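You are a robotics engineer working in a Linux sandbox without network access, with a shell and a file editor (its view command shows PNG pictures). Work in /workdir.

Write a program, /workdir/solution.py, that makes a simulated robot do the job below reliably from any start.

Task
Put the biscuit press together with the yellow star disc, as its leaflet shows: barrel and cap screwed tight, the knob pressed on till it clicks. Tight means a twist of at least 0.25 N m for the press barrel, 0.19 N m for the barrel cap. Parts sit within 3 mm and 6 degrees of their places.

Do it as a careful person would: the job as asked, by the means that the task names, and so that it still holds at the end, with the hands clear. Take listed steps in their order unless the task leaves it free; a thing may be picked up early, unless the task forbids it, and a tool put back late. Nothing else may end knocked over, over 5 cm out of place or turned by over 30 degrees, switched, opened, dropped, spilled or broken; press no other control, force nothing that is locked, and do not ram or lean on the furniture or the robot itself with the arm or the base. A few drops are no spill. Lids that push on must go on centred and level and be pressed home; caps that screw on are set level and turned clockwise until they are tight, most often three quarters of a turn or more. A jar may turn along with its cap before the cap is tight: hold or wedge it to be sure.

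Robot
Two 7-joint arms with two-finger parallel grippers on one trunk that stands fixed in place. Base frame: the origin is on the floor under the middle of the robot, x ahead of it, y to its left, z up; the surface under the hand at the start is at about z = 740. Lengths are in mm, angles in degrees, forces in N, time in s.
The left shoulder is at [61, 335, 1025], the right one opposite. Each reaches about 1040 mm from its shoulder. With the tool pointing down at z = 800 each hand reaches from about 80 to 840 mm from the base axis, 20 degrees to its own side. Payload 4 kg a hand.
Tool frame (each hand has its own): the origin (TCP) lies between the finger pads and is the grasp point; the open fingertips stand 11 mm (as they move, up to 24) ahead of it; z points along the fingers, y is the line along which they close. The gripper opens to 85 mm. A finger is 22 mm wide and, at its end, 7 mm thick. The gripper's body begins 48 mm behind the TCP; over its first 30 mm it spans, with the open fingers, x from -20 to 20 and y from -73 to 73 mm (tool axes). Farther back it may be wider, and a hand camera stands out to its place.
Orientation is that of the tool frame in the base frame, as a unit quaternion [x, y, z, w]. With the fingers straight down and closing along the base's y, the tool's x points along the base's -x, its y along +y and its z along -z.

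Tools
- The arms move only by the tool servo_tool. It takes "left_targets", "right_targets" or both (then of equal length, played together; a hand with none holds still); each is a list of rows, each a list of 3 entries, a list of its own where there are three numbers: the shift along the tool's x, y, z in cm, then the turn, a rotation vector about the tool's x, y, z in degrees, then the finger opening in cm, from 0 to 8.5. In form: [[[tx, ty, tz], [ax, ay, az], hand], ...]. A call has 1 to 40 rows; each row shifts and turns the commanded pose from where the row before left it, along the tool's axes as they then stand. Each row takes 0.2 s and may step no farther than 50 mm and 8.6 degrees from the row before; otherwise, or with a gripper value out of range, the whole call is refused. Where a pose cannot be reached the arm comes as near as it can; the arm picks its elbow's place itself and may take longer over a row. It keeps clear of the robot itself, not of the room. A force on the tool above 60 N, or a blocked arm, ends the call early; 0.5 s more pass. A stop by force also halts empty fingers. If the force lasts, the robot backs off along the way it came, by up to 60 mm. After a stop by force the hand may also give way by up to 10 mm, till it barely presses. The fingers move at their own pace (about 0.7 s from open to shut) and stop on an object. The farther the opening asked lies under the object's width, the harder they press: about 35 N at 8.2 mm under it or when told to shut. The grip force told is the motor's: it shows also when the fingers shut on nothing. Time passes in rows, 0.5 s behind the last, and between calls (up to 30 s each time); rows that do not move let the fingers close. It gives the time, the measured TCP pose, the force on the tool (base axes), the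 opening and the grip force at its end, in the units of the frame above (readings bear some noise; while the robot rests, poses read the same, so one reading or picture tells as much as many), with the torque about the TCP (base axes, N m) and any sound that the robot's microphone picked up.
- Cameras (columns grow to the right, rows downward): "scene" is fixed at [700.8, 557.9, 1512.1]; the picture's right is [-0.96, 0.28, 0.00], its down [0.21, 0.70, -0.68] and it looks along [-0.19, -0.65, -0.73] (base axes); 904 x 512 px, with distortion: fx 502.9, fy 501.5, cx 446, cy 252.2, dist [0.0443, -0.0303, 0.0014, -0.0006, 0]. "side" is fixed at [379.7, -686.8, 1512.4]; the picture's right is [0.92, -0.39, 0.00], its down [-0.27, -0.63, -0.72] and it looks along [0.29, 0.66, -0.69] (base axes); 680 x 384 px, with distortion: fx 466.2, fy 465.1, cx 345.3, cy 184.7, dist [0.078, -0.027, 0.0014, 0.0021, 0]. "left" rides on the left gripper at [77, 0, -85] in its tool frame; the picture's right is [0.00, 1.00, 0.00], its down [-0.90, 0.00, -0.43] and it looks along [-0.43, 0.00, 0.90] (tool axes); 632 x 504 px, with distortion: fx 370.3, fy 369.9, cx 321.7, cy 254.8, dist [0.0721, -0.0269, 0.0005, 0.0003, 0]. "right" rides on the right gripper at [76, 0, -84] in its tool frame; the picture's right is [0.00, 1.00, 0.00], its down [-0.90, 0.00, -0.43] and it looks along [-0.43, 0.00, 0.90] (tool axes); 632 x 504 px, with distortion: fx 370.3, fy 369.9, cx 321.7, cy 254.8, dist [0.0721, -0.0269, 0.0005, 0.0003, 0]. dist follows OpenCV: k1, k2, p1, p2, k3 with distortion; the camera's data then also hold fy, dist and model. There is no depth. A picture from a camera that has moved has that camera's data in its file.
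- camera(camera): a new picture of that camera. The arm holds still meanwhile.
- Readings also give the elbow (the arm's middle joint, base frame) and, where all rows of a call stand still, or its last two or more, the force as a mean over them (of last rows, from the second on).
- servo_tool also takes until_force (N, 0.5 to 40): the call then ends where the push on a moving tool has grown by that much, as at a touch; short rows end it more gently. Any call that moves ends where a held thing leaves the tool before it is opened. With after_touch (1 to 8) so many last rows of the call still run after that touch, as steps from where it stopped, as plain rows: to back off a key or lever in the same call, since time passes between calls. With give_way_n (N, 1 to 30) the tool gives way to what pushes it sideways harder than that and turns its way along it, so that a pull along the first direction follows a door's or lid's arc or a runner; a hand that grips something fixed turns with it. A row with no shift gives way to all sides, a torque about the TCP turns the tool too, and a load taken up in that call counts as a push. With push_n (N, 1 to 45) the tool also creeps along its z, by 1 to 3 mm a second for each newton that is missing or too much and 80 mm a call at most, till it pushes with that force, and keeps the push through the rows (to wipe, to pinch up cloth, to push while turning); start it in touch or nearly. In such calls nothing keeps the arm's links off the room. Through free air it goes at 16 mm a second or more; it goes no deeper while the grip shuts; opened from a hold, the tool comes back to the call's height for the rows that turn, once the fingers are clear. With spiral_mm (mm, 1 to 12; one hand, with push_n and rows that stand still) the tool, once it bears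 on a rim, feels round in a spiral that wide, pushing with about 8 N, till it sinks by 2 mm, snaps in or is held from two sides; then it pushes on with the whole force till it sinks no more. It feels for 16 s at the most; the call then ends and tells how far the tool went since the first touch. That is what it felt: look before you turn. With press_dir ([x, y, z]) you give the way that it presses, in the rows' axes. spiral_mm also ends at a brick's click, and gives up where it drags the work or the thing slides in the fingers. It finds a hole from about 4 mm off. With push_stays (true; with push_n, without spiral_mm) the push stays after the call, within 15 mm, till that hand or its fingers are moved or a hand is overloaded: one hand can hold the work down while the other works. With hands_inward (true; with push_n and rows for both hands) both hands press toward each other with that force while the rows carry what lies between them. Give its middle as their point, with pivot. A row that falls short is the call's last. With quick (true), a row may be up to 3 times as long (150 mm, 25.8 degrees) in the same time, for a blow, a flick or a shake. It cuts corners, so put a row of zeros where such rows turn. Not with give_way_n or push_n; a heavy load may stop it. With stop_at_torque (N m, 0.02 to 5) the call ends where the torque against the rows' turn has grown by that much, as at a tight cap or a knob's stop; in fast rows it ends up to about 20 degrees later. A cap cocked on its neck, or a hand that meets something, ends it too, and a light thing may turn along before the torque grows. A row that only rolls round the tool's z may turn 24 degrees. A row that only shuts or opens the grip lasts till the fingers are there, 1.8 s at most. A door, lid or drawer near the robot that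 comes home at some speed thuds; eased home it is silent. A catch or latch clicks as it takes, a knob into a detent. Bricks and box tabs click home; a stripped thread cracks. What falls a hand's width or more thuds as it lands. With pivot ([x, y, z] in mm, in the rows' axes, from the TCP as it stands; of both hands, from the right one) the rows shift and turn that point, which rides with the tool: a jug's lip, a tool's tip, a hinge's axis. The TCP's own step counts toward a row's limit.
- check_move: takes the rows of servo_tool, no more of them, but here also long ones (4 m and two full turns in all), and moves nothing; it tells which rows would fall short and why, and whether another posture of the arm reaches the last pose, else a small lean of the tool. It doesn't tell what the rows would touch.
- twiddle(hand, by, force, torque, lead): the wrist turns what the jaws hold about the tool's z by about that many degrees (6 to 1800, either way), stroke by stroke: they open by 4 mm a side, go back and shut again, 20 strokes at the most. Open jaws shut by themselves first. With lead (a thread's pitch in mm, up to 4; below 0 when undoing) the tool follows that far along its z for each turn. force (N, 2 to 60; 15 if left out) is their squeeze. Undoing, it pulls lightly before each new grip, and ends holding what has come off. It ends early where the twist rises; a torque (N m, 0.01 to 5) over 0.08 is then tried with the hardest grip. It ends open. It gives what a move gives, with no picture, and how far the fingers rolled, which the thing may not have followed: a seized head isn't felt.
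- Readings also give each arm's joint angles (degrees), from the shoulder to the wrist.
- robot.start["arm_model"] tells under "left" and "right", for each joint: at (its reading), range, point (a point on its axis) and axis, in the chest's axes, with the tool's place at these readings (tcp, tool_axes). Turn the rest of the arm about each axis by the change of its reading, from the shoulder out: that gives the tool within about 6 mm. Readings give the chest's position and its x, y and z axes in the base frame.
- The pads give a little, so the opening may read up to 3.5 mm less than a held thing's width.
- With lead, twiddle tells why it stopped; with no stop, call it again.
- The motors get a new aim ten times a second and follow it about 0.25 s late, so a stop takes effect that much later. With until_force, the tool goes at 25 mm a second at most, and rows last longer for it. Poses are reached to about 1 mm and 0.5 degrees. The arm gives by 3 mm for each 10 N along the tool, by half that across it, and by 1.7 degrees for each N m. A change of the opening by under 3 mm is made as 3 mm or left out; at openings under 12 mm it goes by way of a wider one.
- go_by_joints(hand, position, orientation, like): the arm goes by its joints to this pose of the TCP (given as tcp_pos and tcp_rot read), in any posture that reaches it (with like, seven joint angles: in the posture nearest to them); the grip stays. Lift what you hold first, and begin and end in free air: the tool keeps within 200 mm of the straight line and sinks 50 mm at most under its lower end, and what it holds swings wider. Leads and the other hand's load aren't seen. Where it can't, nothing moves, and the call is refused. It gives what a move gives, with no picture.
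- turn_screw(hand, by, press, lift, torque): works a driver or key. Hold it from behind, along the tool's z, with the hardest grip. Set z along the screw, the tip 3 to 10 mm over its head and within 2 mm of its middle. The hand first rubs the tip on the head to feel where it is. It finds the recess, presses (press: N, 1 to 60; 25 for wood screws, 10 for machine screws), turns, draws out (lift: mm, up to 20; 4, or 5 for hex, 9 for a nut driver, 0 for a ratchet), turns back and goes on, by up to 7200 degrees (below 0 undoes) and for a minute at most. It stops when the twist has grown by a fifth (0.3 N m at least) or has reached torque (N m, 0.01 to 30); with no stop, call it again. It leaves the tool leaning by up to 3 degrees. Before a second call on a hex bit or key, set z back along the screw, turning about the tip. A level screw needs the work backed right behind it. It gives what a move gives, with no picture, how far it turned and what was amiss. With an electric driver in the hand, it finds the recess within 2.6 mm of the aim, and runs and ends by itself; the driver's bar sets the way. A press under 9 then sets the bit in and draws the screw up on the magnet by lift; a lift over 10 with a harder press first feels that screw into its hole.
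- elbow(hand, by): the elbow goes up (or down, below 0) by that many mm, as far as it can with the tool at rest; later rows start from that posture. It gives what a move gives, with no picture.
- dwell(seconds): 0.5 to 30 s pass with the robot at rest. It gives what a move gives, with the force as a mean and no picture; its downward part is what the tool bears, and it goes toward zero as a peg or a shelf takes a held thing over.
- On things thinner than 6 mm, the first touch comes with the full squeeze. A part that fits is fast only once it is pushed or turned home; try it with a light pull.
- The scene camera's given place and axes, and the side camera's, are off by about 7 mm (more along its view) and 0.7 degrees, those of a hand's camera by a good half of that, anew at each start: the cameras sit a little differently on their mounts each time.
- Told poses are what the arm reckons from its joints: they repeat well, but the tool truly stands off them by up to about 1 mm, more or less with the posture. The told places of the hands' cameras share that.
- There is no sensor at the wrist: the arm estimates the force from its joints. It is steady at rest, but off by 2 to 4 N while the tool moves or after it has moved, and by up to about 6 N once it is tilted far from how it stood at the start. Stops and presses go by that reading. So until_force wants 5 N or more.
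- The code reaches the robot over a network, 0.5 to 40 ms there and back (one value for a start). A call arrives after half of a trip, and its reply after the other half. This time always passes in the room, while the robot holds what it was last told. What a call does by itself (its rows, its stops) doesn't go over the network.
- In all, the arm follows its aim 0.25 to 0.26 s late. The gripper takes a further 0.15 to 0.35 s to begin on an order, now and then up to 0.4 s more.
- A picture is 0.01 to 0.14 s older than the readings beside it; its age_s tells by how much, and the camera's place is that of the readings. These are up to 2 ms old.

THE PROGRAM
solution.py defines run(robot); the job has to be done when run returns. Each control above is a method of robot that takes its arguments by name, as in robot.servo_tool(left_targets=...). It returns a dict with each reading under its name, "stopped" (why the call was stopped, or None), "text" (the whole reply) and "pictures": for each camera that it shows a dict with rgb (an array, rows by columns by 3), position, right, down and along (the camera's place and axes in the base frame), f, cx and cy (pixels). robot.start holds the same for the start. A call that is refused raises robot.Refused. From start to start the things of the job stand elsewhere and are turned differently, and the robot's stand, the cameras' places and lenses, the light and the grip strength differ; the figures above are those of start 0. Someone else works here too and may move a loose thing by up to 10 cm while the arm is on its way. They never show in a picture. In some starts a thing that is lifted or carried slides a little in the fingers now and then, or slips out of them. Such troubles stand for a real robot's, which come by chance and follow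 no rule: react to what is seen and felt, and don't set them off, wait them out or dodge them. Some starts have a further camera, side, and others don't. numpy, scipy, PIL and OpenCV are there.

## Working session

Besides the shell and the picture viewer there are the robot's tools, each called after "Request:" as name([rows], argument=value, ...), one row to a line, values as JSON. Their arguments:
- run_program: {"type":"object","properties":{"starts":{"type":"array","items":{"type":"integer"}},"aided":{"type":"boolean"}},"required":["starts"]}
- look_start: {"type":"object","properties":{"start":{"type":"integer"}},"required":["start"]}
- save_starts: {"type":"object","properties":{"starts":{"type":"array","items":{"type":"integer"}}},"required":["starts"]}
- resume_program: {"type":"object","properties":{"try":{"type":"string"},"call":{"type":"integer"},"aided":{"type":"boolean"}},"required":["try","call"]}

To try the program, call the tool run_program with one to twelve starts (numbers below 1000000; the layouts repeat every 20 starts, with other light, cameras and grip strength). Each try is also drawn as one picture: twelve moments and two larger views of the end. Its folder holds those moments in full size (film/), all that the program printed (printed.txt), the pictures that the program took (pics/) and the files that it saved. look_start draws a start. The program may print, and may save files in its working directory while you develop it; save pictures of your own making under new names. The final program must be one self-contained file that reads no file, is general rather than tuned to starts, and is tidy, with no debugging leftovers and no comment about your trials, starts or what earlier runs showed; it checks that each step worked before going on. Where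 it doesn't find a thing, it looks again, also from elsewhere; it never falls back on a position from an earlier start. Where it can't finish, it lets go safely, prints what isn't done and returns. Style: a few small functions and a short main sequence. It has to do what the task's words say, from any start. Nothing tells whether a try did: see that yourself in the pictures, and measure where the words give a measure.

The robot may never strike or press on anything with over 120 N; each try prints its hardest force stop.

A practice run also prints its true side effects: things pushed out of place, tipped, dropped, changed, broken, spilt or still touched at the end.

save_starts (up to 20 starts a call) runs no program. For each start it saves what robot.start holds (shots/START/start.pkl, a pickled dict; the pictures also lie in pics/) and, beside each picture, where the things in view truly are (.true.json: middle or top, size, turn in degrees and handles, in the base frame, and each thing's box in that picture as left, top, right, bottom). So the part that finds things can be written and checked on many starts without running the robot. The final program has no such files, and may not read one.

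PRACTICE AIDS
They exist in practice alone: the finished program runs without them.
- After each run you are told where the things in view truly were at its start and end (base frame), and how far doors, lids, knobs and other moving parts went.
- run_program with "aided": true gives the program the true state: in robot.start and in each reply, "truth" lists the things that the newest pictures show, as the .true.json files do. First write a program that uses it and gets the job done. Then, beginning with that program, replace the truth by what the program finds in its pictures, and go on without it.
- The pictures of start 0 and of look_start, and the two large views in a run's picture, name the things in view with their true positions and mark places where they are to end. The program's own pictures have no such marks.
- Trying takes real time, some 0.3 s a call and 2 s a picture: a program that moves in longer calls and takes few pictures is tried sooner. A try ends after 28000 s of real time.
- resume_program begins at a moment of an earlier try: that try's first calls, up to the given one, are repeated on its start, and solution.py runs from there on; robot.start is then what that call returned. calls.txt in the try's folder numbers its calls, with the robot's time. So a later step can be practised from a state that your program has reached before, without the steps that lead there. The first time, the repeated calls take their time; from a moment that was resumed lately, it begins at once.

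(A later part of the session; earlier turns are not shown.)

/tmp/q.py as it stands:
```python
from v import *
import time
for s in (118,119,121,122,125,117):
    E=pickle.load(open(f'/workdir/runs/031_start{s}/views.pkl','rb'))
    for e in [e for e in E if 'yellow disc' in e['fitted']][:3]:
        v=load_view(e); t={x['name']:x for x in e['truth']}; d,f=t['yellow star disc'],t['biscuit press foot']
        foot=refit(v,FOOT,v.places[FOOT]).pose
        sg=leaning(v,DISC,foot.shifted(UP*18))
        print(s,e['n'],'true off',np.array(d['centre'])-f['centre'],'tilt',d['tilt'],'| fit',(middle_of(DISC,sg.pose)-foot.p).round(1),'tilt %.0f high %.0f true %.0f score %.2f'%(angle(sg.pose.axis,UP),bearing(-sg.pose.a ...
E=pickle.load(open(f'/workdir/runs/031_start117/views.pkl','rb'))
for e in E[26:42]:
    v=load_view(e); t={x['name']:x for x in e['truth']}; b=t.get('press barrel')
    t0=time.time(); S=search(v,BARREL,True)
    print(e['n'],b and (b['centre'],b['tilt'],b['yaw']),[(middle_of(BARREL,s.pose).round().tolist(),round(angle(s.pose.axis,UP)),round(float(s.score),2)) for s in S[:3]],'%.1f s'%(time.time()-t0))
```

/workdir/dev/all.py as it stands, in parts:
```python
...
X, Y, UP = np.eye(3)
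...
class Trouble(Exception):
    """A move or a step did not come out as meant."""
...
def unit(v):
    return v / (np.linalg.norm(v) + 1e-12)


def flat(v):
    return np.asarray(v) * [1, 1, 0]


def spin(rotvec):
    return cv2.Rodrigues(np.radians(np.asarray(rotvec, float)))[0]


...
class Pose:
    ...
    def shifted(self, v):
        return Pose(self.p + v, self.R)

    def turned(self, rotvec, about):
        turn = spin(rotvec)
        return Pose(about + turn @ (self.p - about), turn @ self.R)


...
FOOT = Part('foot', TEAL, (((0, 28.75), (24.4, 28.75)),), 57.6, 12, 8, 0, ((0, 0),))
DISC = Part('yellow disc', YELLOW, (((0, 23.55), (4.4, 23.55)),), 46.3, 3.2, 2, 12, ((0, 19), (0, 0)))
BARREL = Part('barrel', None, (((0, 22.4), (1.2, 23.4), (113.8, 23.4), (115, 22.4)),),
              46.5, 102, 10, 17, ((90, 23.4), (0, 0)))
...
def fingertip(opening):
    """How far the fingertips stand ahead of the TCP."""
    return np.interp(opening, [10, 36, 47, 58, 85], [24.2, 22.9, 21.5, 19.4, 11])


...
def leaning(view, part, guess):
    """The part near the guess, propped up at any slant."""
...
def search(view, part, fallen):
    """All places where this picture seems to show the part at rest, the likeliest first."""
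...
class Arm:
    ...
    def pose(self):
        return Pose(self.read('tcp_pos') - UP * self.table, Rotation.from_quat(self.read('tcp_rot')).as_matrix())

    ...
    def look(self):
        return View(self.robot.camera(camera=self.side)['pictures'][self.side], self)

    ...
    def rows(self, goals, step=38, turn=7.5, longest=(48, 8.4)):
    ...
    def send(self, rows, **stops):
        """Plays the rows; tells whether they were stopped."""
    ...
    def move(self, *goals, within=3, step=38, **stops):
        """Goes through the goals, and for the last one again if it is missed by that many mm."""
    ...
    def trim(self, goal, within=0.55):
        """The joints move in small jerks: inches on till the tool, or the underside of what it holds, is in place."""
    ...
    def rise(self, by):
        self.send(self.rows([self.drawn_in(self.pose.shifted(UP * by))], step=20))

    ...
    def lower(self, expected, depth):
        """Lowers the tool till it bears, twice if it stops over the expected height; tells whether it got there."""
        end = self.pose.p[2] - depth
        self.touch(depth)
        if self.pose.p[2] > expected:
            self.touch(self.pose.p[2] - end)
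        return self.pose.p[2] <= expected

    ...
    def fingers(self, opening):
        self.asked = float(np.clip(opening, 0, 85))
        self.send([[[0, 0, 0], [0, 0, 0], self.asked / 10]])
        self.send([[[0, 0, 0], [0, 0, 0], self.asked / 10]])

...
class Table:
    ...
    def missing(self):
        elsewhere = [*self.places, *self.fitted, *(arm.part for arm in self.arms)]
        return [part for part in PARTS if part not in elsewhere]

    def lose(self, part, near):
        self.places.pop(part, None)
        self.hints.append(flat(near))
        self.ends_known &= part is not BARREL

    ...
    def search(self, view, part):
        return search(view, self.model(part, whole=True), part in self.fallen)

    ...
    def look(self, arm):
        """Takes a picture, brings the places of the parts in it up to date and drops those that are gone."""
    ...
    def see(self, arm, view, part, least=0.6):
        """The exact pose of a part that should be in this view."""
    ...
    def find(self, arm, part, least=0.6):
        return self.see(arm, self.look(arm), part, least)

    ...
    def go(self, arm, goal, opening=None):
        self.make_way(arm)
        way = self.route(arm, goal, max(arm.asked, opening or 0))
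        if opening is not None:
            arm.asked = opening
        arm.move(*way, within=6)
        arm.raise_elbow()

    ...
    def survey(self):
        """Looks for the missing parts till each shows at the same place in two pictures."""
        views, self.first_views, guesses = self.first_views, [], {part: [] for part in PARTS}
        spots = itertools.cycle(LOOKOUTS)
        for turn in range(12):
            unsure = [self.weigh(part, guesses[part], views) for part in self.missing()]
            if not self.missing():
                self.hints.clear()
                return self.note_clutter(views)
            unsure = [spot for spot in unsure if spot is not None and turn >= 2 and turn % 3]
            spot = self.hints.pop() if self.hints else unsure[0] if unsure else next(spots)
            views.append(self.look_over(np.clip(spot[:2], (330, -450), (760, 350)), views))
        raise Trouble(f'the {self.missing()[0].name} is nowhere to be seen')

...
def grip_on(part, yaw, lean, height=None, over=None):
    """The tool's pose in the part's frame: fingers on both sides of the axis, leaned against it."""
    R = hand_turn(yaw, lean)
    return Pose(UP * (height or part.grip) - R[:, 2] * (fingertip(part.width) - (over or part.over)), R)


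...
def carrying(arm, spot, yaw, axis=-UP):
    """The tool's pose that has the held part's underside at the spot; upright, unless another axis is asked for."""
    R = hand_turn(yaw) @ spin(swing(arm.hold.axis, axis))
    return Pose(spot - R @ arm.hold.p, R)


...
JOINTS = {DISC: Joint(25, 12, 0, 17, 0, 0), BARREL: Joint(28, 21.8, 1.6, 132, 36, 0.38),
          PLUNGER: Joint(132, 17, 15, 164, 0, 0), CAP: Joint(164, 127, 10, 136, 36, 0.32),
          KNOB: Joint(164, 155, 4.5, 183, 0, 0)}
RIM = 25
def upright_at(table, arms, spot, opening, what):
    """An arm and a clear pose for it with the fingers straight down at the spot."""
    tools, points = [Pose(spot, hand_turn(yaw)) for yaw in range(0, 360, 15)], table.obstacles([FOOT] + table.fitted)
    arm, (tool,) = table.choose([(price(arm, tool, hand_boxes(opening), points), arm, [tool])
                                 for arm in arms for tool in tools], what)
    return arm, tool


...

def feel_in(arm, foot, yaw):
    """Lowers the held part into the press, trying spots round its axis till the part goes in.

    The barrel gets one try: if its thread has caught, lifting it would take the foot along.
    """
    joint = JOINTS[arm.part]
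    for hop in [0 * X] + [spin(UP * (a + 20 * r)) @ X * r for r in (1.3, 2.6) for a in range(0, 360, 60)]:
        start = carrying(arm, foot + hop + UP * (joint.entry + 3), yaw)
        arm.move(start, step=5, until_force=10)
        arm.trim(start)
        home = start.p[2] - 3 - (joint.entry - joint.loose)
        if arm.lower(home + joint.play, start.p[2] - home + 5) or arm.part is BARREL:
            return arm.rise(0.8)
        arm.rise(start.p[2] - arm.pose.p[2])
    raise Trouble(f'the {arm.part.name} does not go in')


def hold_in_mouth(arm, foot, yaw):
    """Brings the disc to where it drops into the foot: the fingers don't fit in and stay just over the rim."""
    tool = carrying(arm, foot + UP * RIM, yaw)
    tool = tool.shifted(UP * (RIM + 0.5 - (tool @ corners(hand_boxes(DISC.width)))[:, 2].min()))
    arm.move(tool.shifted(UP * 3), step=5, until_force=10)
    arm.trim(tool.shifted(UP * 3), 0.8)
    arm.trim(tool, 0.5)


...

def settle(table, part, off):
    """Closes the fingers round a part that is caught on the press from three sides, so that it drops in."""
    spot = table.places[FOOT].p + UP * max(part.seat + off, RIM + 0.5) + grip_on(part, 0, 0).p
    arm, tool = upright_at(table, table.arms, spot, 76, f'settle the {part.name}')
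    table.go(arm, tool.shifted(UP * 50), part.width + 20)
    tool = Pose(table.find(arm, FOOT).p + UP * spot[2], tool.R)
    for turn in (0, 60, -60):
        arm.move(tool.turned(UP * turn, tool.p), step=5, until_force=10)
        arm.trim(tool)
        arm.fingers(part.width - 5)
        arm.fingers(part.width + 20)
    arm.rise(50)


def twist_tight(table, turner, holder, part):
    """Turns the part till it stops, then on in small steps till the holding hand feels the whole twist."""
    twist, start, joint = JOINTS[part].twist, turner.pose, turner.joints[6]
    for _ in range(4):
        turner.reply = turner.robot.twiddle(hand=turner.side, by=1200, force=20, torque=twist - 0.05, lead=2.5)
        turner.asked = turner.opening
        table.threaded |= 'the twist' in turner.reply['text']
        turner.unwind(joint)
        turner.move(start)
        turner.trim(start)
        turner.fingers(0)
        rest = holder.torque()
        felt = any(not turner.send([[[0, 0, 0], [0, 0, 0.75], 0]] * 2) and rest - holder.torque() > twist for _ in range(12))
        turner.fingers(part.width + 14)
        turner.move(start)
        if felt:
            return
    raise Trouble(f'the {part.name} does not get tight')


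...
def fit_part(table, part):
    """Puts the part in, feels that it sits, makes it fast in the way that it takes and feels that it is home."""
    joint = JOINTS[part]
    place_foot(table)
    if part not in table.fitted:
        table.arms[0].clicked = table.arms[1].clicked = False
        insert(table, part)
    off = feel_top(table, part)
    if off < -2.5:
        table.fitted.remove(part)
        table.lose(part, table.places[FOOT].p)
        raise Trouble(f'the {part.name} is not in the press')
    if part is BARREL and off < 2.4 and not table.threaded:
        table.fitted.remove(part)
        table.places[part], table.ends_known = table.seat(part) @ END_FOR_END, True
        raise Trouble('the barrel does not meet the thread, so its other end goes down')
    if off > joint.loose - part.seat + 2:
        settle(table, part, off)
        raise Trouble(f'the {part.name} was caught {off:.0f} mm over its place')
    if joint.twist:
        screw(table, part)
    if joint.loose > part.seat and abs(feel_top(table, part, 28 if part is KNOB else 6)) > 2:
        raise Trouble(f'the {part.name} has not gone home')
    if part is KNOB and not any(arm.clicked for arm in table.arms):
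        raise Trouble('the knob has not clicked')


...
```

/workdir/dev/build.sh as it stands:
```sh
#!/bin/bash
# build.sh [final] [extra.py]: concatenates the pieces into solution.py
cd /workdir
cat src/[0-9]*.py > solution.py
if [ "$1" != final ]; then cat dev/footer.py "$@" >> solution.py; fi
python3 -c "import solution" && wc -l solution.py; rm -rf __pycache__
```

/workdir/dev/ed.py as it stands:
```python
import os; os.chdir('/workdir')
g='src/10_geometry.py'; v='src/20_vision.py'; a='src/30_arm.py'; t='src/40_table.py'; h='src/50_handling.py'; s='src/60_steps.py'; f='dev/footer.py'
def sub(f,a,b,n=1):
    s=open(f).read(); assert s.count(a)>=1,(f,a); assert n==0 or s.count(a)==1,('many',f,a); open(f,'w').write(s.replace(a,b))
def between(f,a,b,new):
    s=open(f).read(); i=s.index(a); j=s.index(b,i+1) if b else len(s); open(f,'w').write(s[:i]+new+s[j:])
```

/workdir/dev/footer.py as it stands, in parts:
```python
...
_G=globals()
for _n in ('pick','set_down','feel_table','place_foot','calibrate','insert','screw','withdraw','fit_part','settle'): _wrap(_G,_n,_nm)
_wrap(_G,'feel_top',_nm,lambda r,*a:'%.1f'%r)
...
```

View /workdir/dev/m1.png

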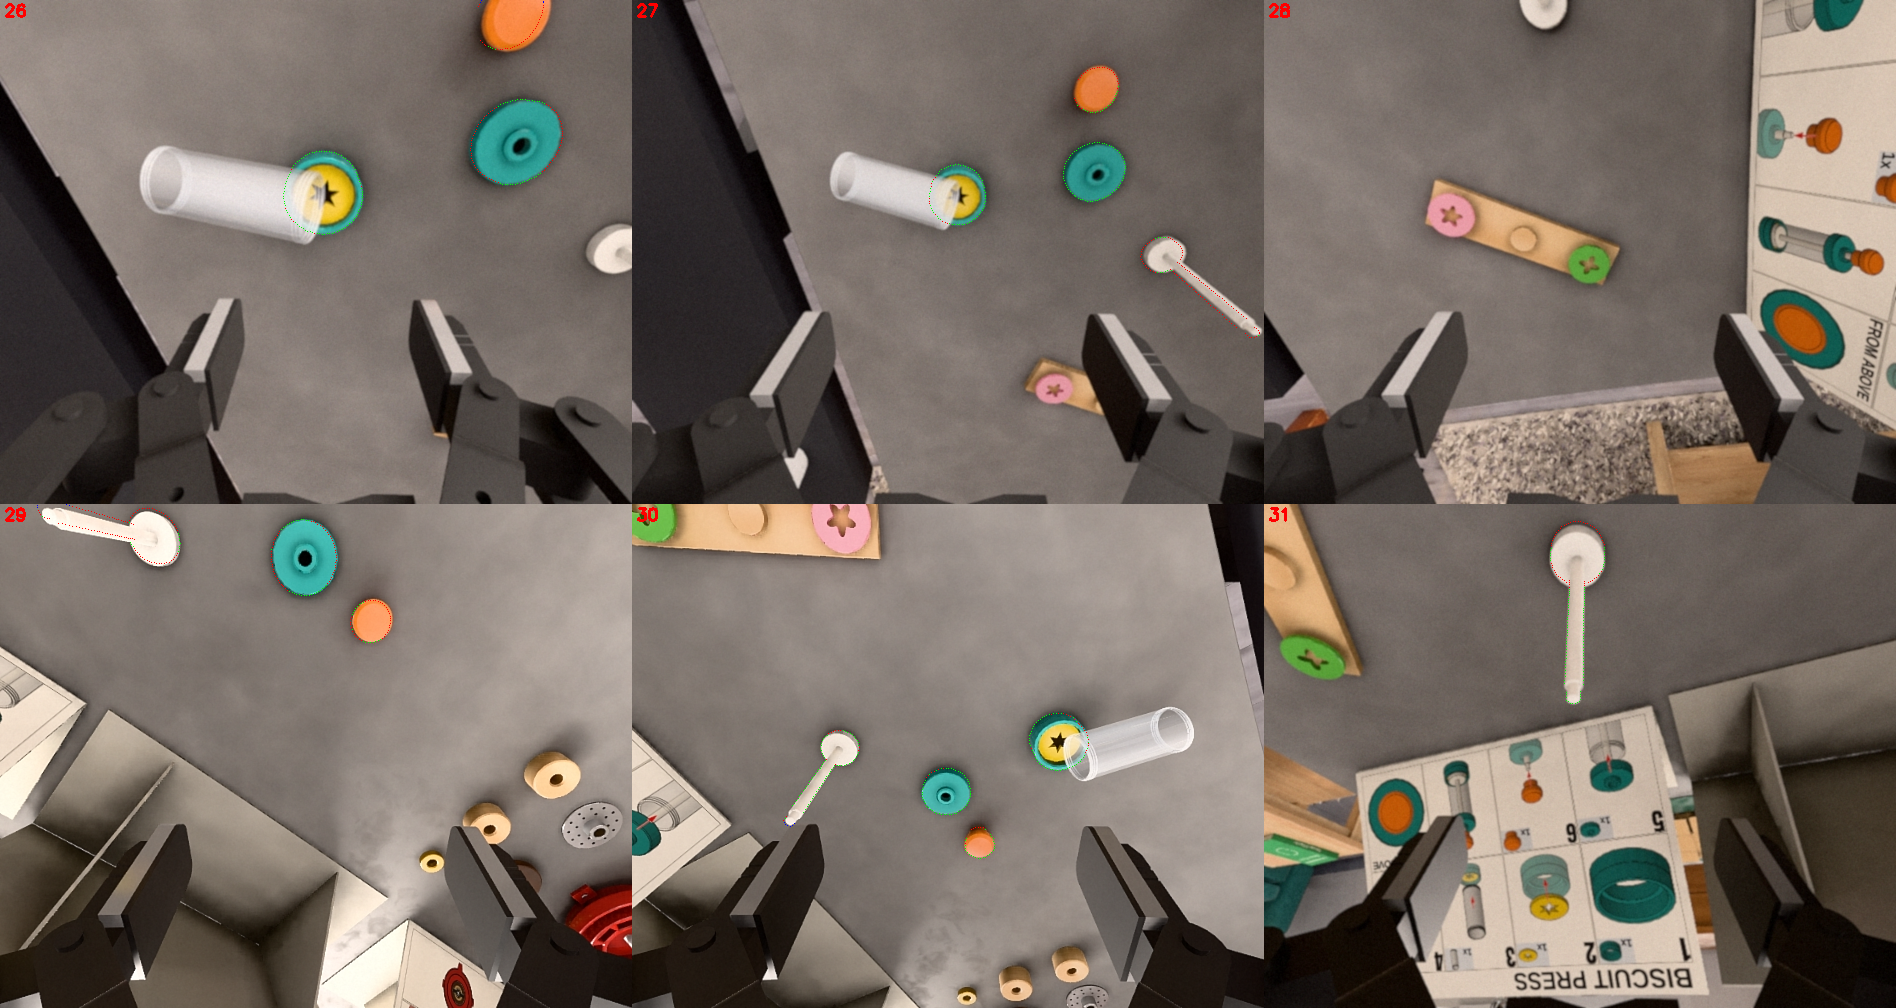

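```bash
cd /workdir/dev; export OMP_NUM_THREADS=1 OPENBLAS_NUM_THREADS=1; echo $PYTHONPATH; python3 - < /tmp/q.py
```

```text
118 21 true off [-4.  1.  8.] tilt 40 | fit [-4.4 -0.8 16.8] tilt 37 high 162 true 166 score 0.84
118 22 true off [-4.  1.  8.] tilt 39 | fit [-4.3 -0.7 16.9] tilt 37 high 162 true 166 score 0.76
118 23 true off [-4.  1.  8.] tilt 39 | fit [-3.2  0.8 21.4] tilt 38 high 151 true 166 score 0.80
119 20 true off [-4.  1.  8.] tilt 40 | fit [-4.3 -0.3 16.8] tilt 38 high 156 true 166 score 0.83
119 21 true off [-4.  1.  8.] tilt 38 | fit [-4.2 -0.4 17. ] tilt 35 high 157 true 166 score 0.82
119 22 true off [-3.  1.  8.] tilt 39 | fit [-4.2  1.1 19.4] tilt 37 high 152 true 162 score 0.76
121 27 true off [ 3. -1.  8.] tilt 26 | fit [ 1.9 -1.9 17. ] tilt 25 high -12 true -18 score 0.84
121 28 true off [ 3. -1.  8.] tilt 26 | fit [ 2.  -1.7 17.3] tilt 25 high -11 true -18 score 0.84
121 29 true off [ 3. -1.  8.] tilt 25 | fit [ 1.8 -0.4 17.9] tilt 24 high -8 true -18 score 0.95
122 21 true off [1. 4. 9.] tilt 45 | fit [ 0.4  1.1 25.3] tilt 12 high 46 true 76 score 0.00
122 22 true off [1. 3. 9.] tilt 30 | fit [ 0.7  2.4 19.5] tilt 28 high 71 true 72 score 0.94
122 23 true off [1. 3. 9.] tilt 29 | fit [-0.4  2.8 17.8] tilt 27 high 69 true 72 score 0.87
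125 30 true off [1. 2. 8.] tilt 25 | fit [ 0.7  1.9 17.8] tilt 24 high 68 true 63 score 0.88
125 31 true off [1. 3. 8.] tilt 25 | fit [ 0.9  1.9 18. ] tilt 24 high 67 true 72 score 0.90
125 32 true off [1. 2. 8.] tilt 24 | fit [-0.3  2.5 17.4] tilt 22 high 70 true 63 score 0.81
117 20 true off [-2.  0.  8.] tilt 15 | fit [-1.4 -1.6 19.3] tilt 12 high -179 true 180 score 0.88
117 21 true off [-2.  0.  8.] tilt 15 | fit [-1.4 -1.6 19.2] tilt 11 high -180 true 180 score 0.89
117 22 true off [0. 0. 2.] tilt 0 | fit [-1.5 -0.8 14.8] tilt 11 high 5 true 0 score 0.81
26 ([346.0, 62.0, 779.0], 107, 15.0) [([347.0, 61.0, 38.0], 107, 0.9), ([347.0, 58.0, 23.0], 90, 0.52), ([379.0, 39.0, 58.0], 0, 0.14)] 1.2 s
27 ([346.0, 62.0, 779.0], 107, 15.0) [([348.0, 62.0, 40.0], 107, 0.92), ([347.0, 57.0, 23.0], 90, 0.54), ([239.0, -29.0, 23.0], 90, 0.34)] 1.4 s
28 ([346.0, 62.0, 779.0], 107, 15.0) [([703.0, -539.0, 23.0], 90, 0.55), ([656.0, -539.0, 23.0], 90, 0.5), ([700.0, -527.0, 35.0], 97, 0.5)] 1.5 s
29 ([346.0, 62.0, 779.0], 107, 15.0) [([856.0, -69.0, 23.0], 90, 0.54), ([847.0, -2.0, 23.0], 90, 0.51), ([854.0, 451.0, 23.0], 90, 0.47)] 1.6 s
30 ([346.0, 62.0, 779.0], 107, 15.0) [([347.0, 61.0, 39.0], 107, 0.94), ([347.0, 70.0, 23.0], 90, 0.62), ([811.0, -112.0, 23.0], 90, 0.59)] 1.4 s
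31 ([346.0, 62.0, 779.0], 107, 15.0) [([859.0, -72.0, 23.0], 90, 0.45), ([812.0, -302.0, 23.0], 90, 0.38), ([854.0, -377.0, 23.0], 90, 0.37)] 2.1 s
32 ([346.0, 62.0, 779.0], 107, 15.0) [([848.0, -11.0, 23.0], 90, 0.55), ([857.0, -64.0, 23.0], 90, 0.5), ([847.0, -14.0, 39.0], 84, 0.5)] 2.2 s
33 ([346.0, 62.0, 779.0], 107, 15.0) [([816.0, 492.0, 30.0], 82, 0.47), ([853.0, -49.0, 23.0], 90, 0.46), ([869.0, -37.0, 23.0], 90, 0.4)] 1.8 s
34 ([346.0, 62.0, 779.0], 107, 15.0) [([296.0, -549.0, 57.0], 3, 0.29), ([298.0, -548.0, 58.0], 0, 0.26), ([257.0, -568.0, 23.0], 90, 0.25)] 2.0 s
35 ([346.0, 62.0, 779.0], 107, 15.0) [([347.0, 63.0, 40.0], 108, 0.84), ([339.0, 53.0, 23.0], 90, 0.64), ([540.0, 424.0, 28.0], 84, 0.32)] 2.0 s
36 ([346.0, 62.0, 779.0], 107, 15.0) [([849.0, -128.0, 38.0], 80, 0.48), ([853.0, -466.0, 23.0], 90, 0.45), ([857.0, -236.0, 23.0], 90, 0.43)] 2.1 s
37 ([346.0, 62.0, 779.0], 107, 15.0) [([845.0, 356.0, 33.0], 86, 0.51), ([848.0, 359.0, 23.0], 90, 0.5), ([855.0, 457.0, 23.0], 90, 0.46)] 2.0 s
38 ([346.0, 62.0, 779.0], 107, 15.0) [([346.0, 61.0, 39.0], 108, 0.93), ([350.0, 67.0, 23.0], 90, 0.61), ([594.0, 147.0, 23.0], 90, 0.31)] 1.7 s
39 ([346.0, 62.0, 779.0], 107, 15.0) [([564.0, -538.0, 23.0], 90, 0.56), ([700.0, -539.0, 23.0], 90, 0.53), ([568.0, -532.0, 30.0], 87, 0.52)] 1.9 s
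40 ([346.0, 62.0, 779.0], 107, 15.0) [([856.0, -69.0, 23.0], 90, 0.53), ([848.0, -1.0, 23.0], 90, 0.52), ([854.0, 451.0, 23.0], 90, 0.49)] 2.0 s
41 ([346.0, 62.0, 779.0], 107, 15.0) [([718.0, -548.0, 23.0], 90, 0.66), ([420.0, -547.0, 23.0], 90, 0.44), ([434.0, -540.0, 48.0], 117, 0.42)] 1.5 s
```

```bash
cd /workdir; grep -H '= measure_hold' runs/02[0-4]*/log.txt runs/030*/log.txt | python3 -c "
import sys,re,numpy as np
n=0;big=0
for l in sys.stdin:
    m=re.search(r'runs/(\S+)/log.txt: *(\S+).*measure_hold (.*?) moved \[(.*?)\] \(underside \[(.*?)\]\) turned \[(.*?)\] scores (\S+)',l)
    if not m: continue
    a,u,t=(np.array(m.group(i).split(),float) for i in (4,5,6)); n+=1
    if np.linalg.norm(a)>2.2 or np.linalg.norm(t)>2.5: big+=1; print(m.group(1),m.group(2),m.group(3),a,u,t,m.group(7))
print(n,big)
" | tail -50
```

```text
020_start100 491.6 cap [-2.1 -0.6  1.8] [-2.2 -0.6  1.8] [-0.2 -0.6 -0. ] 0.93
020_start100 644.5 knob [-2.8 -0.6  2. ] [-3.1 -0.5  2. ] [-0.1 -0.8  0. ] 0.76
020_start101 191.9 barrel [-2.7 -0.6  1.3] [-1.8 -1.1  1.3] [0.3 0.5 0. ] 0.90
020_start101 352.1 plunger [ 1.6  0.8 -2.5] [ 2.5  1.1 -2.5] [-0.1  0.4 -0. ] 0.82
020_start101 557.9 knob [-0.9  0.8  2.5] [-1.1  0.8  2.5] [ 0.1 -0.5 -0. ] 0.87
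020_start102 593.3 knob [-3.4 -0.   3.6] [-5.3 -0.   3.3] [ 0.1 -5.3  0. ] 0.78
021_start104 340.3 plunger [ 5.4 -0.5  0.5] [ 0.3 -0.7  0.4] [ 0.1 -2.2 -0. ] 0.76
021_start116 340.7 plunger [ 7.2 -0.3 -0.2] [ 1.  -0.8 -0.4] [ 0.2 -2.7 -0. ] 0.72
021_start116 552.6 knob [-0.3 -0.1  0.4] [-3.1 -0.2 -1.3] [ 0.2 -8.8  0.1] 0.79
022_start103 245.8 barrel [-4.1 -0.2  2.3] [-0.5 -0.  -2. ] [-0.1  3.1  0.1] 0.44
022_start103 483.9 plunger [ 6.3  0.6 -0. ] [ 0.2  1.2 -0.1] [-0.3 -2.7  0. ] 0.66
022_start106 162.3 yellow disc [ 2.6  0.5 -1.1] [ 2.7  0.4 -1.1] [1.1 2.  0. ] 0.79
022_start106 203.0 barrel [-2.4 -0.6 -0.8] [-1.6  0.8 -1.4] [-0.7  0.6  0.5] 0.92
022_start106 477.6 plunger [ 2.2 -0.4 -1.5] [-2.  -0.7 -1.6] [ 0.1 -1.8  0. ] 0.83
022_start106 519.6 cap [-2.5 -0.6  0.6] [-2.6 -0.6  0.6] [ 0.1 -0.7  0. ] 0.91
022_start106 711.0 knob [-3.2 -0.7  1.7] [-3.4 -0.7  1.7] [ 0.  -0.4  0. ] 0.75
022_start107 402.6 plunger [5.8 0.8 1. ] [0.2 0.8 0. ] [ 0.  -2.5  0. ] 0.74
022_start112 130.4 yellow disc [-2.4 -0.3  1.7] [-2.4 -0.3  1.7] [-0.5  0.1 -0. ] 0.82
022_start112 451.2 plunger [ 2.8  1.  -3.8] [ 3.9  1.  -3.8] [-0.   0.5 -0. ] 0.80
022_start112 658.1 knob [-1.8 -0.3  2. ] [-2.1 -0.4  2. ] [ 0.1 -0.8 -0. ] 0.77
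024_start110 196.3 barrel [2.2 0.4 0.5] [1.6 0.4 0.9] [ 0.  -0.4 -0. ] 0.86
024_start110 429.4 plunger [ 4.8  0.7 -4.2] [ 1.9  1.3 -5.1] [-0.3 -1.3 -0.1] 0.79
024_start110 652.0 knob [-1.8  0.8  1.8] [-2.   0.7  1.8] [ 0.1 -0.7 -0. ] 0.81
024_start111 463.2 plunger [ 3.6  0.8 -0.6] [ 0.8 -0.2 -1.5] [ 0.4 -1.3  0.1] 0.75
024_start113 550.5 plunger [ 4.3  0.3 -0. ] [-1.2  1.1 -0.1] [-0.3 -2.4 -0. ] 0.77
024_start113 762.1 knob [ 0.  -0.6  2.8] [-1.2 -0.6  2.6] [ 0.1 -3.3  0. ] 0.77
024_start114 446.2 plunger [3.  0.3 2. ] [ 0.4 -0.2  2. ] [ 0.2 -1.1  0. ] 0.70
024_start114 707.7 knob [-1.7  0.1  1.5] [-1.7  0.1  1.5] [ 0.1 -0.1 -0. ] 0.75
024_start115 416.3 plunger [ 3.3  0.2 -0.2] [ 1.6  2.1 -0.7] [-0.8 -0.8 -0.2] 0.76
024_start115 657.9 knob [-0.5  0.5  2.3] [-0.6  0.5  2.3] [ 0.  -0.3 -0. ] 0.76
030_start108 553.1 plunger [5.7 1.1 0.6] [-0.4  1.1 -0.4] [ 0.  -2.7  0. ] 0.79
030_start117 386.0 plunger [-1.3  0.6 -2. ] [ 1.8 -0.  -1.6] [0.3 1.4 0. ] 0.84
030_start118 342.1 plunger [ 7.   1.7 -0.2] [ 1.4  1.9 -0.4] [-0.1 -2.5  0. ] 0.78
030_start118 551.3 knob [0.1 1.1 2. ] [-0.1  1.2  2. ] [-0.2 -0.5  0. ] 0.78
030_start119 350.3 plunger [ 7.3  1.  -2. ] [ 1.1  1.9 -2.1] [-0.4 -2.7  0. ] 0.79
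030_start120 423.1 plunger [ 1.7 -1.2 -1.2] [ 0.  -1.6 -1.4] [ 0.2 -0.7  0. ] 0.84
030_start121 367.6 plunger [4.3 0.2 1.2] [-1.6 -0.   1.1] [ 0.1 -2.6 -0. ] 0.76
030_start122 585.4 knob [-0.1 -0.5  3.1] [-1.2 -0.5  2.9] [-0.  -2.9 -0. ] 0.83
030_start123 256.7 barrel [-2.1 -0.3 -0.6] [-0.3  0.  -2.6] [-0.1  1.5  0.2] 0.62
030_start123 680.8 barrel [ 5.6  0.8 -0.8] [ 1.3 -0.6  3.8] [ 0.5 -3.5 -0.6] 0.54
030_start124 218.6 barrel [ 4.1 -0.2  0.3] [-0.1  0.1  4.6] [-0.1 -3.4  0.1] 0.48
030_start124 373.9 plunger [4.  0.2 1.2] [-2.5  0.2  1.1] [-0.  -2.8  0. ] 0.67
030_start124 575.0 knob [-1.  -0.1  2.4] [-1.2 -0.1  2.4] [ 0.  -0.5 -0. ] 0.82
030_start125 205.8 barrel [ 1.3 -0.8 -0.3] [-2.5 -0.8  3.7] [ 0.  -3.1 -0. ] 0.84
030_start125 368.6 plunger [ 2.8  0.7 -0.7] [ 0.5  0.6 -1.3] [ 0.1 -1.   0. ] 0.80
166 45
```

```bash
cd /workdir; grep -H '= measure_hold barrel' runs/02[0-4]*/log.txt runs/03[01]*/log.txt | python3 -c "
import sys,re,numpy as np
for l in sys.stdin:
    m=re.search(r'runs/(\S+)/log.txt: *(\S+).*measure_hold (.*?) moved \[(.*?)\] \(underside \[(.*?)\]\) turned \[(.*?)\] scores (.*?) (err.*|)$',l.strip()+' ')
    if m: print(m.group(1),m.group(2),'moved',m.group(4),'| under',m.group(5),'| turn',m.group(6),'| best',max(m.group(7).split()),re.sub(r'true.*?\]','',l.strip().split('err')[-1]) if 'err' in l else '')
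" | sed 's/  */ /g' | tail -50
```

```text
020_start108 194.6 moved -0.3 0.7 0.2 | under -0.3 1.8 0.2 | turn -0.3 -0. 0.5 | best 0.70 [0.6 1.8 0.6] tilt 179 yaw -121.0
020_start108 214.1 moved -1. 0.8 0.2 | under -0.4 1.3 0.2 | turn -0.3 0.4 -0. | best 0.93 [ 0.1 0.5 -0.1] tilt 180 yaw -119.0
020_start109 200.9 moved -0.2 -0.2 0.8 | under 0.5 -1.2 0.3 | turn 0.4 0.4 -0.3 | best 0.85 [ 0.1 -1.3 0.1] tilt 180 yaw 81.0
020_start109 220.4 moved -0.4 -0.2 0.5 | under 0.2 -1.5 0.4 | turn 0.7 0.3 -0. | best 0.93 [ 0.6 -0.9 -0.6] tilt 180 yaw 98.0
021_start103 177.1 moved 0.5 0.7 0.3 | under 0.3 1.3 0.5 | turn -0.2 -0.2 0.3 | best 0.80 [-0.8 0.1 0.5] tilt 179 yaw 120.0
021_start104 182.0 moved 1.2 1. -0.2 | under 0.6 1.7 0.2 | turn -0.3 -0.4 0.2 | best 0.79 [ 0.5 1.5 -0.3] tilt 0 yaw -105.0
021_start112 195.3 moved -0.2 0.1 0.9 | under -0.5 -1. 1.3 | turn 0.4 -0.3 -0.5 | best 0.69 [ 1.9 -1.2 -0.3] tilt 180 yaw 129.0
021_start116 189.2 moved -0.4 1. 0.4 | under -0.2 1.6 0.3 | turn -0.3 0.1 0.2 | best 0.86 [1.1 0.9 0.4] tilt 0 yaw -114.0
022_start103 173.5 moved 0.7 0.5 0.6 | under 0.4 2. 0.9 | turn -0.6 -0.2 0.6 | best 0.80 [-0.2 -0.2 -0.2] tilt 179 yaw 119.0
022_start103 245.8 moved -4.1 -0.2 2.3 | under -0.5 -0. -2. | turn -0.1 3.1 0.1 | best 0.44 [1.5 1.8 1.2] tilt 0 yaw -126.0
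022_start106 203.0 moved -2.4 -0.6 -0.8 | under -1.6 0.8 -1.4 | turn -0.7 0.6 0.5 | best 0.92 [-0.4 -1.7 -0.2] tilt 179 yaw 14.0
022_start106 280.6 moved 0.3 -0. -0.2 | under -0.5 0.3 -1.1 | turn -0.1 -0.7 -0.1 | best 1.00 [-0.2 -1. 0.8] tilt 0 yaw 18.0
022_start106 300.6 moved 0.4 0. -0.4 | under 0.2 -0.3 -0.3 | turn 0.1 -0.1 -0.1 | best 0.93 [-0.4 -0.2 -0.3] tilt 0 yaw 34.0
022_start107 159.1 moved -0.3 0.7 0.7 | under 0.8 0.9 -0.5 | turn -0.1 0.9 0.1 | best 0.85 [-0.4 1.4 1.1] tilt 180 yaw -30.0
022_start107 230.4 moved 0.3 -1.2 -1. | under 0. -1.5 -0.8 | turn 0.2 -0.2 -0.1 | best 0.81 [ 0.3 0.2 -0.1] tilt 0 yaw 29.0
022_start109 160.9 moved -0.2 -0.2 0.7 | under 0.2 -0.4 0.4 | turn 0.1 0.3 -0.1 | best 0.89 [ 0.4 -0.7 -0.8] tilt 180 yaw 106.0
022_start109 271.5 moved -1. 0.3 1.3 | under -0.1 0.1 0.3 | turn 0.1 0.8 -0.1 | best 0.65 [ 0.5 2. -0.1] tilt 1 yaw 21.0
022_start112 207.4 moved -0.6 -0.3 0.8 | under -0.9 -0.4 1.1 | turn 0. -0.2 -0. | best 0.69 [ 1.4 -1.5 -0.2] tilt 180 yaw 129.0
022_start112 296.6 moved 0.8 1.1 0.6 | under 0.9 0.7 0.5 | turn 0.1 0.1 -0.1 | best 0.89 [0.8 1.8 0.1] tilt 0 yaw -120.0
023_start103 169.6 moved 0.7 0.7 0.2 | under 0.2 1.9 0.7 | turn -0.5 -0.4 0.5 | best 0.75 [-0.8 -0.1 0.3] tilt 179 yaw 139.0
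023_start109 184.4 moved -0.6 -0.3 0.8 | under -0. -1.5 0.3 | turn 0.6 0.4 -0.4 | best 0.85 [ 0.5 -1.1 -0. ] tilt 180 yaw 81.0
024_start108 178.5 moved -0.2 0.9 0.5 | under -0.7 2.1 1. | turn -0.5 -0.4 0.5 | best 0.66 [0.5 2.1 0.3] tilt 179 yaw -121.0
024_start110 196.3 moved 2.2 0.4 0.5 | under 1.6 0.4 0.9 | turn 0. -0.4 -0. | best 0.86 [-0.6 0.9 -0.4] tilt 180 yaw -104.0
024_start110 271.4 moved -2. 0.7 0.3 | under -2.5 0.8 0.8 | turn -0. -0.4 0. | best 0.65 [ 1.7 -0.2 0.9] tilt 0 yaw 131.0
024_start111 187.5 moved -0.7 0.5 0.8 | under -0.7 1.2 0.8 | turn -0.3 -0. 0.2 | best 0.85 [-0.5 0.4 -0.5] tilt 180 yaw -31.0
024_start111 274.4 moved -0.2 0.8 0.1 | under -0.2 -0.7 0.2 | turn 0.4 0.1 0.7 | best 0.90 [0.1 0.9 0.4] tilt 0 yaw 45.0
024_start111 298.0 moved -0.7 0.6 0.5 | under -0.6 0.3 0.4 | turn 0.2 0.1 -0.1 | best 0.88 [ 1. -0. -0.4] tilt 0 yaw 87.0
024_start113 178.3 moved 1.3 -0.5 -0.1 | under 0.6 -2.6 0.5 | turn 0.8 -0.5 -0.9 | best 0.88 [ 0.5 -1.4 -0.2] tilt 179 yaw 130.0
024_start113 262.1 moved -1. 0.3 0.1 | under -1.3 0.4 0.4 | turn -0.1 -0.2 0.1 | best 0.81 [ 1.8 0.9 -0.5] tilt 0 yaw -146.0
024_start114 291.3 moved 1. -0.8 -0. | under 0.8 -0.8 0.2 | turn -0. -0.2 0. | best 0.95 [-0.7 -0.1 -0.4] tilt 0 yaw -58.0
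024_start115 173.2 moved -0.5 0.4 0.5 | under 1.6 0.2 -2. | turn 0.1 1.8 -0.1 | best 0.82 [-1.6 1.2 2.1] tilt 180 yaw -38.0
024_start115 249.9 moved -0.9 -0.9 -1.5 | under -1.5 -0.4 -1. | turn -0.3 -0.5 0.2 | best 0.86 [ 0.5 -0.6 -0.2] tilt 0 yaw 63.0
030_start108 226.8 moved 0. 0.8 0.4 | under -0.3 2.6 0.7 | turn -0.7 -0.2 0.7 | best 0.63 [1.2 1.9 0.8] tilt 179 yaw -121.0
030_start108 256.4 moved -0.3 0.1 0.3 | under -0. -0.1 0.1 | turn 0.1 0.2 -0.1 | best 0.83 [0.6 0.6 0.4] tilt 179 yaw 43.0
030_start108 332.8 moved -1.3 0.9 -0.8 | under -2.5 0.8 0.5 | turn 0. -1. -0. | best 0.89 [-0.2 0.2 -1.1] tilt 0 yaw 2.0
030_start117 227.8 moved -0.2 0.8 0.9 | under -0. -0.2 0.6 | turn 0.4 0.2 -0.4 | best 0.52 [ 0.3 1.7 -0.6] tilt 1 yaw -145.0
030_start118 184.7 moved -1.2 -0.8 -0.6 | under -0.3 -1.6 -1.6 | turn 0.3 0.8 -0.3 | best 0.78 [ 0.8 -0.5 1.1] tilt 1 yaw 144.0
030_start119 174.4 moved -0.5 0.8 0.3 | under 1. 1.9 -1.3 | turn -0.4 1.2 0.4 | best 0.79 [-0. -0.1 1.3] tilt 1 yaw 142.0
030_start120 171.0 moved -0.1 0.5 -1.1 | under 0.2 1. -1.4 | turn -0.2 0.2 0.2 | best 0.76 [-0.5 0.2 1.4] tilt 180 yaw 135.0
030_start120 239.7 moved 0.5 0.8 0. | under -0.9 1. -1.5 | turn -0.1 -1.2 -0.1 | best 0.99 [0.5 1. 0.8] tilt 1 yaw -72.0
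030_start120 261.7 moved 1.1 0.6 -0.4 | under -0.1 0.3 0.4 | turn 0.2 -0.8 -0.1 | best 0.85 [-0.3 0.6 -0.6] tilt 0 yaw -35.0
030_start121 186.6 moved -0.1 1. -0.8 | under 1. 0.3 -2. | turn 0.3 0.9 -0.3 | best 0.50 [-0.6 0.2 1.6] tilt 0 yaw -134.0
030_start122 215.4 moved 0.2 -0.6 1.6 | under 0.1 -1. 1.7 | turn 0.2 -0.1 -0.2 | best 0.77 [ 0.9 -1.5 -0.4] tilt 0 yaw 129.0
030_start123 177.7 moved -1.8 -0.4 -0.5 | under 0.3 -0.1 -2.9 | turn -0.1 1.8 0.1 | best 0.65 [ 0. -0.3 1.9] tilt 180 yaw 135.0
030_start123 256.7 moved -2.1 -0.3 -0.6 | under -0.3 0. -2.6 | turn -0.1 1.5 0.2 | best 0.64 [ 0.1 -0.1 2.2] tilt 1 yaw 146.0
030_start123 345.5 moved 1.4 -0. 1.1 | under 0.9 -0.2 1.7 | turn 0.1 -0.5 -0.1 | best 0.81 [-0.6 0.1 0.8] tilt 1 yaw -34.0
030_start123 680.8 moved 5.6 0.8 -0.8 | under 1.3 -0.6 3.8 | turn 0.5 -3.5 -0.6 | best 0.66 [-0.9 1.1 -3.1] tilt 1 yaw 131.0
030_start124 218.6 moved 4.1 -0.2 0.3 | under -0.1 0.1 4.6 | turn -0.1 -3.4 0.1 | best 0.61 [-0.1 -0.1 1.7] tilt 3 yaw -109.0
030_start125 205.8 moved 1.3 -0.8 -0.3 | under -2.5 -0.8 3.7 | turn 0. -3.1 -0. | best 0.84 [ 0.7 -1.8 0.6] tilt 2 yaw 132.0
031_start117 237.3 moved -0.6 -0.3 -0.1 | under -1.1 -0.2 0.5 | turn -0. -0.4 0. | best 0.77 [ 1.1 -1. 0. ] tilt 0 yaw 145.0
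```

```bash
cd /workdir; cp -r src /tmp/src_031; cd dev; python3 - <<'E'
from ed import *
between(s,'def feel_in(','def hold_in_mouth(','''def feel_in(arm, foot, yaw):
    """Lowers the held part into the press, trying spots round its axis till the part goes in.

    A barrel that stops high everywhere stays: its thread has caught, and the foot has come along to each spot.
    """
    joint = JOINTS[arm.part]
    for hop in [0 * X] + [spin(UP * (a + 20 * r)) @ X * r for r in (1.3, 2.6) for a in range(0, 360, 60)]:
        start = carrying(arm, foot + hop + UP * (joint.entry + 3), yaw)
        if hop.any():
            arm.rise(start.p[2] - arm.pose.p[2])
        arm.move(start, step=5, until_force=10)
        arm.trim(start)
        home = start.p[2] - 3 - (joint.entry - joint.loose)
        if arm.lower(home + joint.play, start.p[2] - home + 5):
            break
    else:
        if arm.part is not BARREL:
            raise Trouble(f'the {arm.part.name} does not go in')
    arm.rise(0.8)


''')
between(s,'def settle(','def twist_tight(','''def level_disc(table):
    """Strokes the high edge of a disc that stands aslant in the foot down and inward, so that it drops in."""
    arm, tool = upright_at(table, table.arms, table.places[FOOT].p + UP * 90, 60, 'reach the disc')
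    table.go(arm, tool, 60)
    view = table.look(arm)
    foot = table.see(arm, view, FOOT)
    high = -unit(flat(leaning(view, DISC, foot.shifted(UP * 18)).pose.axis))
    start, end = (Pose(foot.p + high * out + UP * (z + fingertip(0)), tool.R) for out, z in ((28, 42), (17, RIM + 1)))
    arm.fingers(0)
    arm.move(start, step=8, until_force=10)
    arm.send(arm.rows([end], step=0.8), until_force=6)
    arm.rise(50)


def centre(table, part, off):
    """Closes the fingers round a part that is caught on the press from three sides, so that it drops in."""
    spot = table.places[FOOT].p + UP * (part.seat + off) + grip_on(part, 0, 0).p
    arm, tool = upright_at(table, table.arms, spot, 76, f'centre the {part.name}')
    table.go(arm, tool.shifted(UP * 50), part.width + 20)
    tool = Pose(table.find(arm, FOOT).p + UP * spot[2], tool.R)
    for turn in (0, 60, -60):
        arm.move(tool.turned(UP * turn, tool.p), step=5, until_force=10)
        arm.trim(tool)
        arm.fingers(part.width - 5)
        arm.fingers(part.width + 20)
    arm.rise(50)


''')
sub(s,'''        settle(table, part, off)
''','''        level_disc(table) if part is DISC else centre(table, part, off)
''')
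sub(s,'''        table.lose(part, table.places[FOOT].p)
        raise Trouble(f'the {part.name} is not in the press')''','''        table.lose(part, table.places[FOOT].p)
        table.fallen.add(part)
        raise Trouble(f'the {part.name} is not in the press')''')
sub(t,'''        raise Trouble(f'the {self.missing()[0].name} is nowhere to be seen')''','''        self.fallen.update(self.missing())
        raise Trouble(f'the {self.missing()[0].name} is nowhere to be seen')''')
sub(f,"'fit_part','settle')","'fit_part','centre','level_disc')")
E
cd ..; cat > dev/exp.py <<'E'
import random as _rnd
_done=set()
def _offset(f):
    def g(arm,foot,yaw):
        if arm.part in (DISC,BARREL) and arm.part not in _done:
            _done.add(arm.part); r=_rnd.Random(int(foot[0]*100))
            d=spin(UP*r.uniform(0,360))@X*r.choice((3,4,6) if arm.part is DISC else (3,4,5,7)); foot=foot+d; print('offset',arm.part.name,d.round(1))
        return f(arm,foot,yaw)
    return g
feel_in=_offset(feel_in); hold_in_mouth=_offset(hold_in_mouth)
_fit=fit_part
def fit_part(table,part):
    if part in (DISC,BARREL): _fit(table,part)
E
dev/build.sh dev/exp.py
```

```text
1463 solution.py
```

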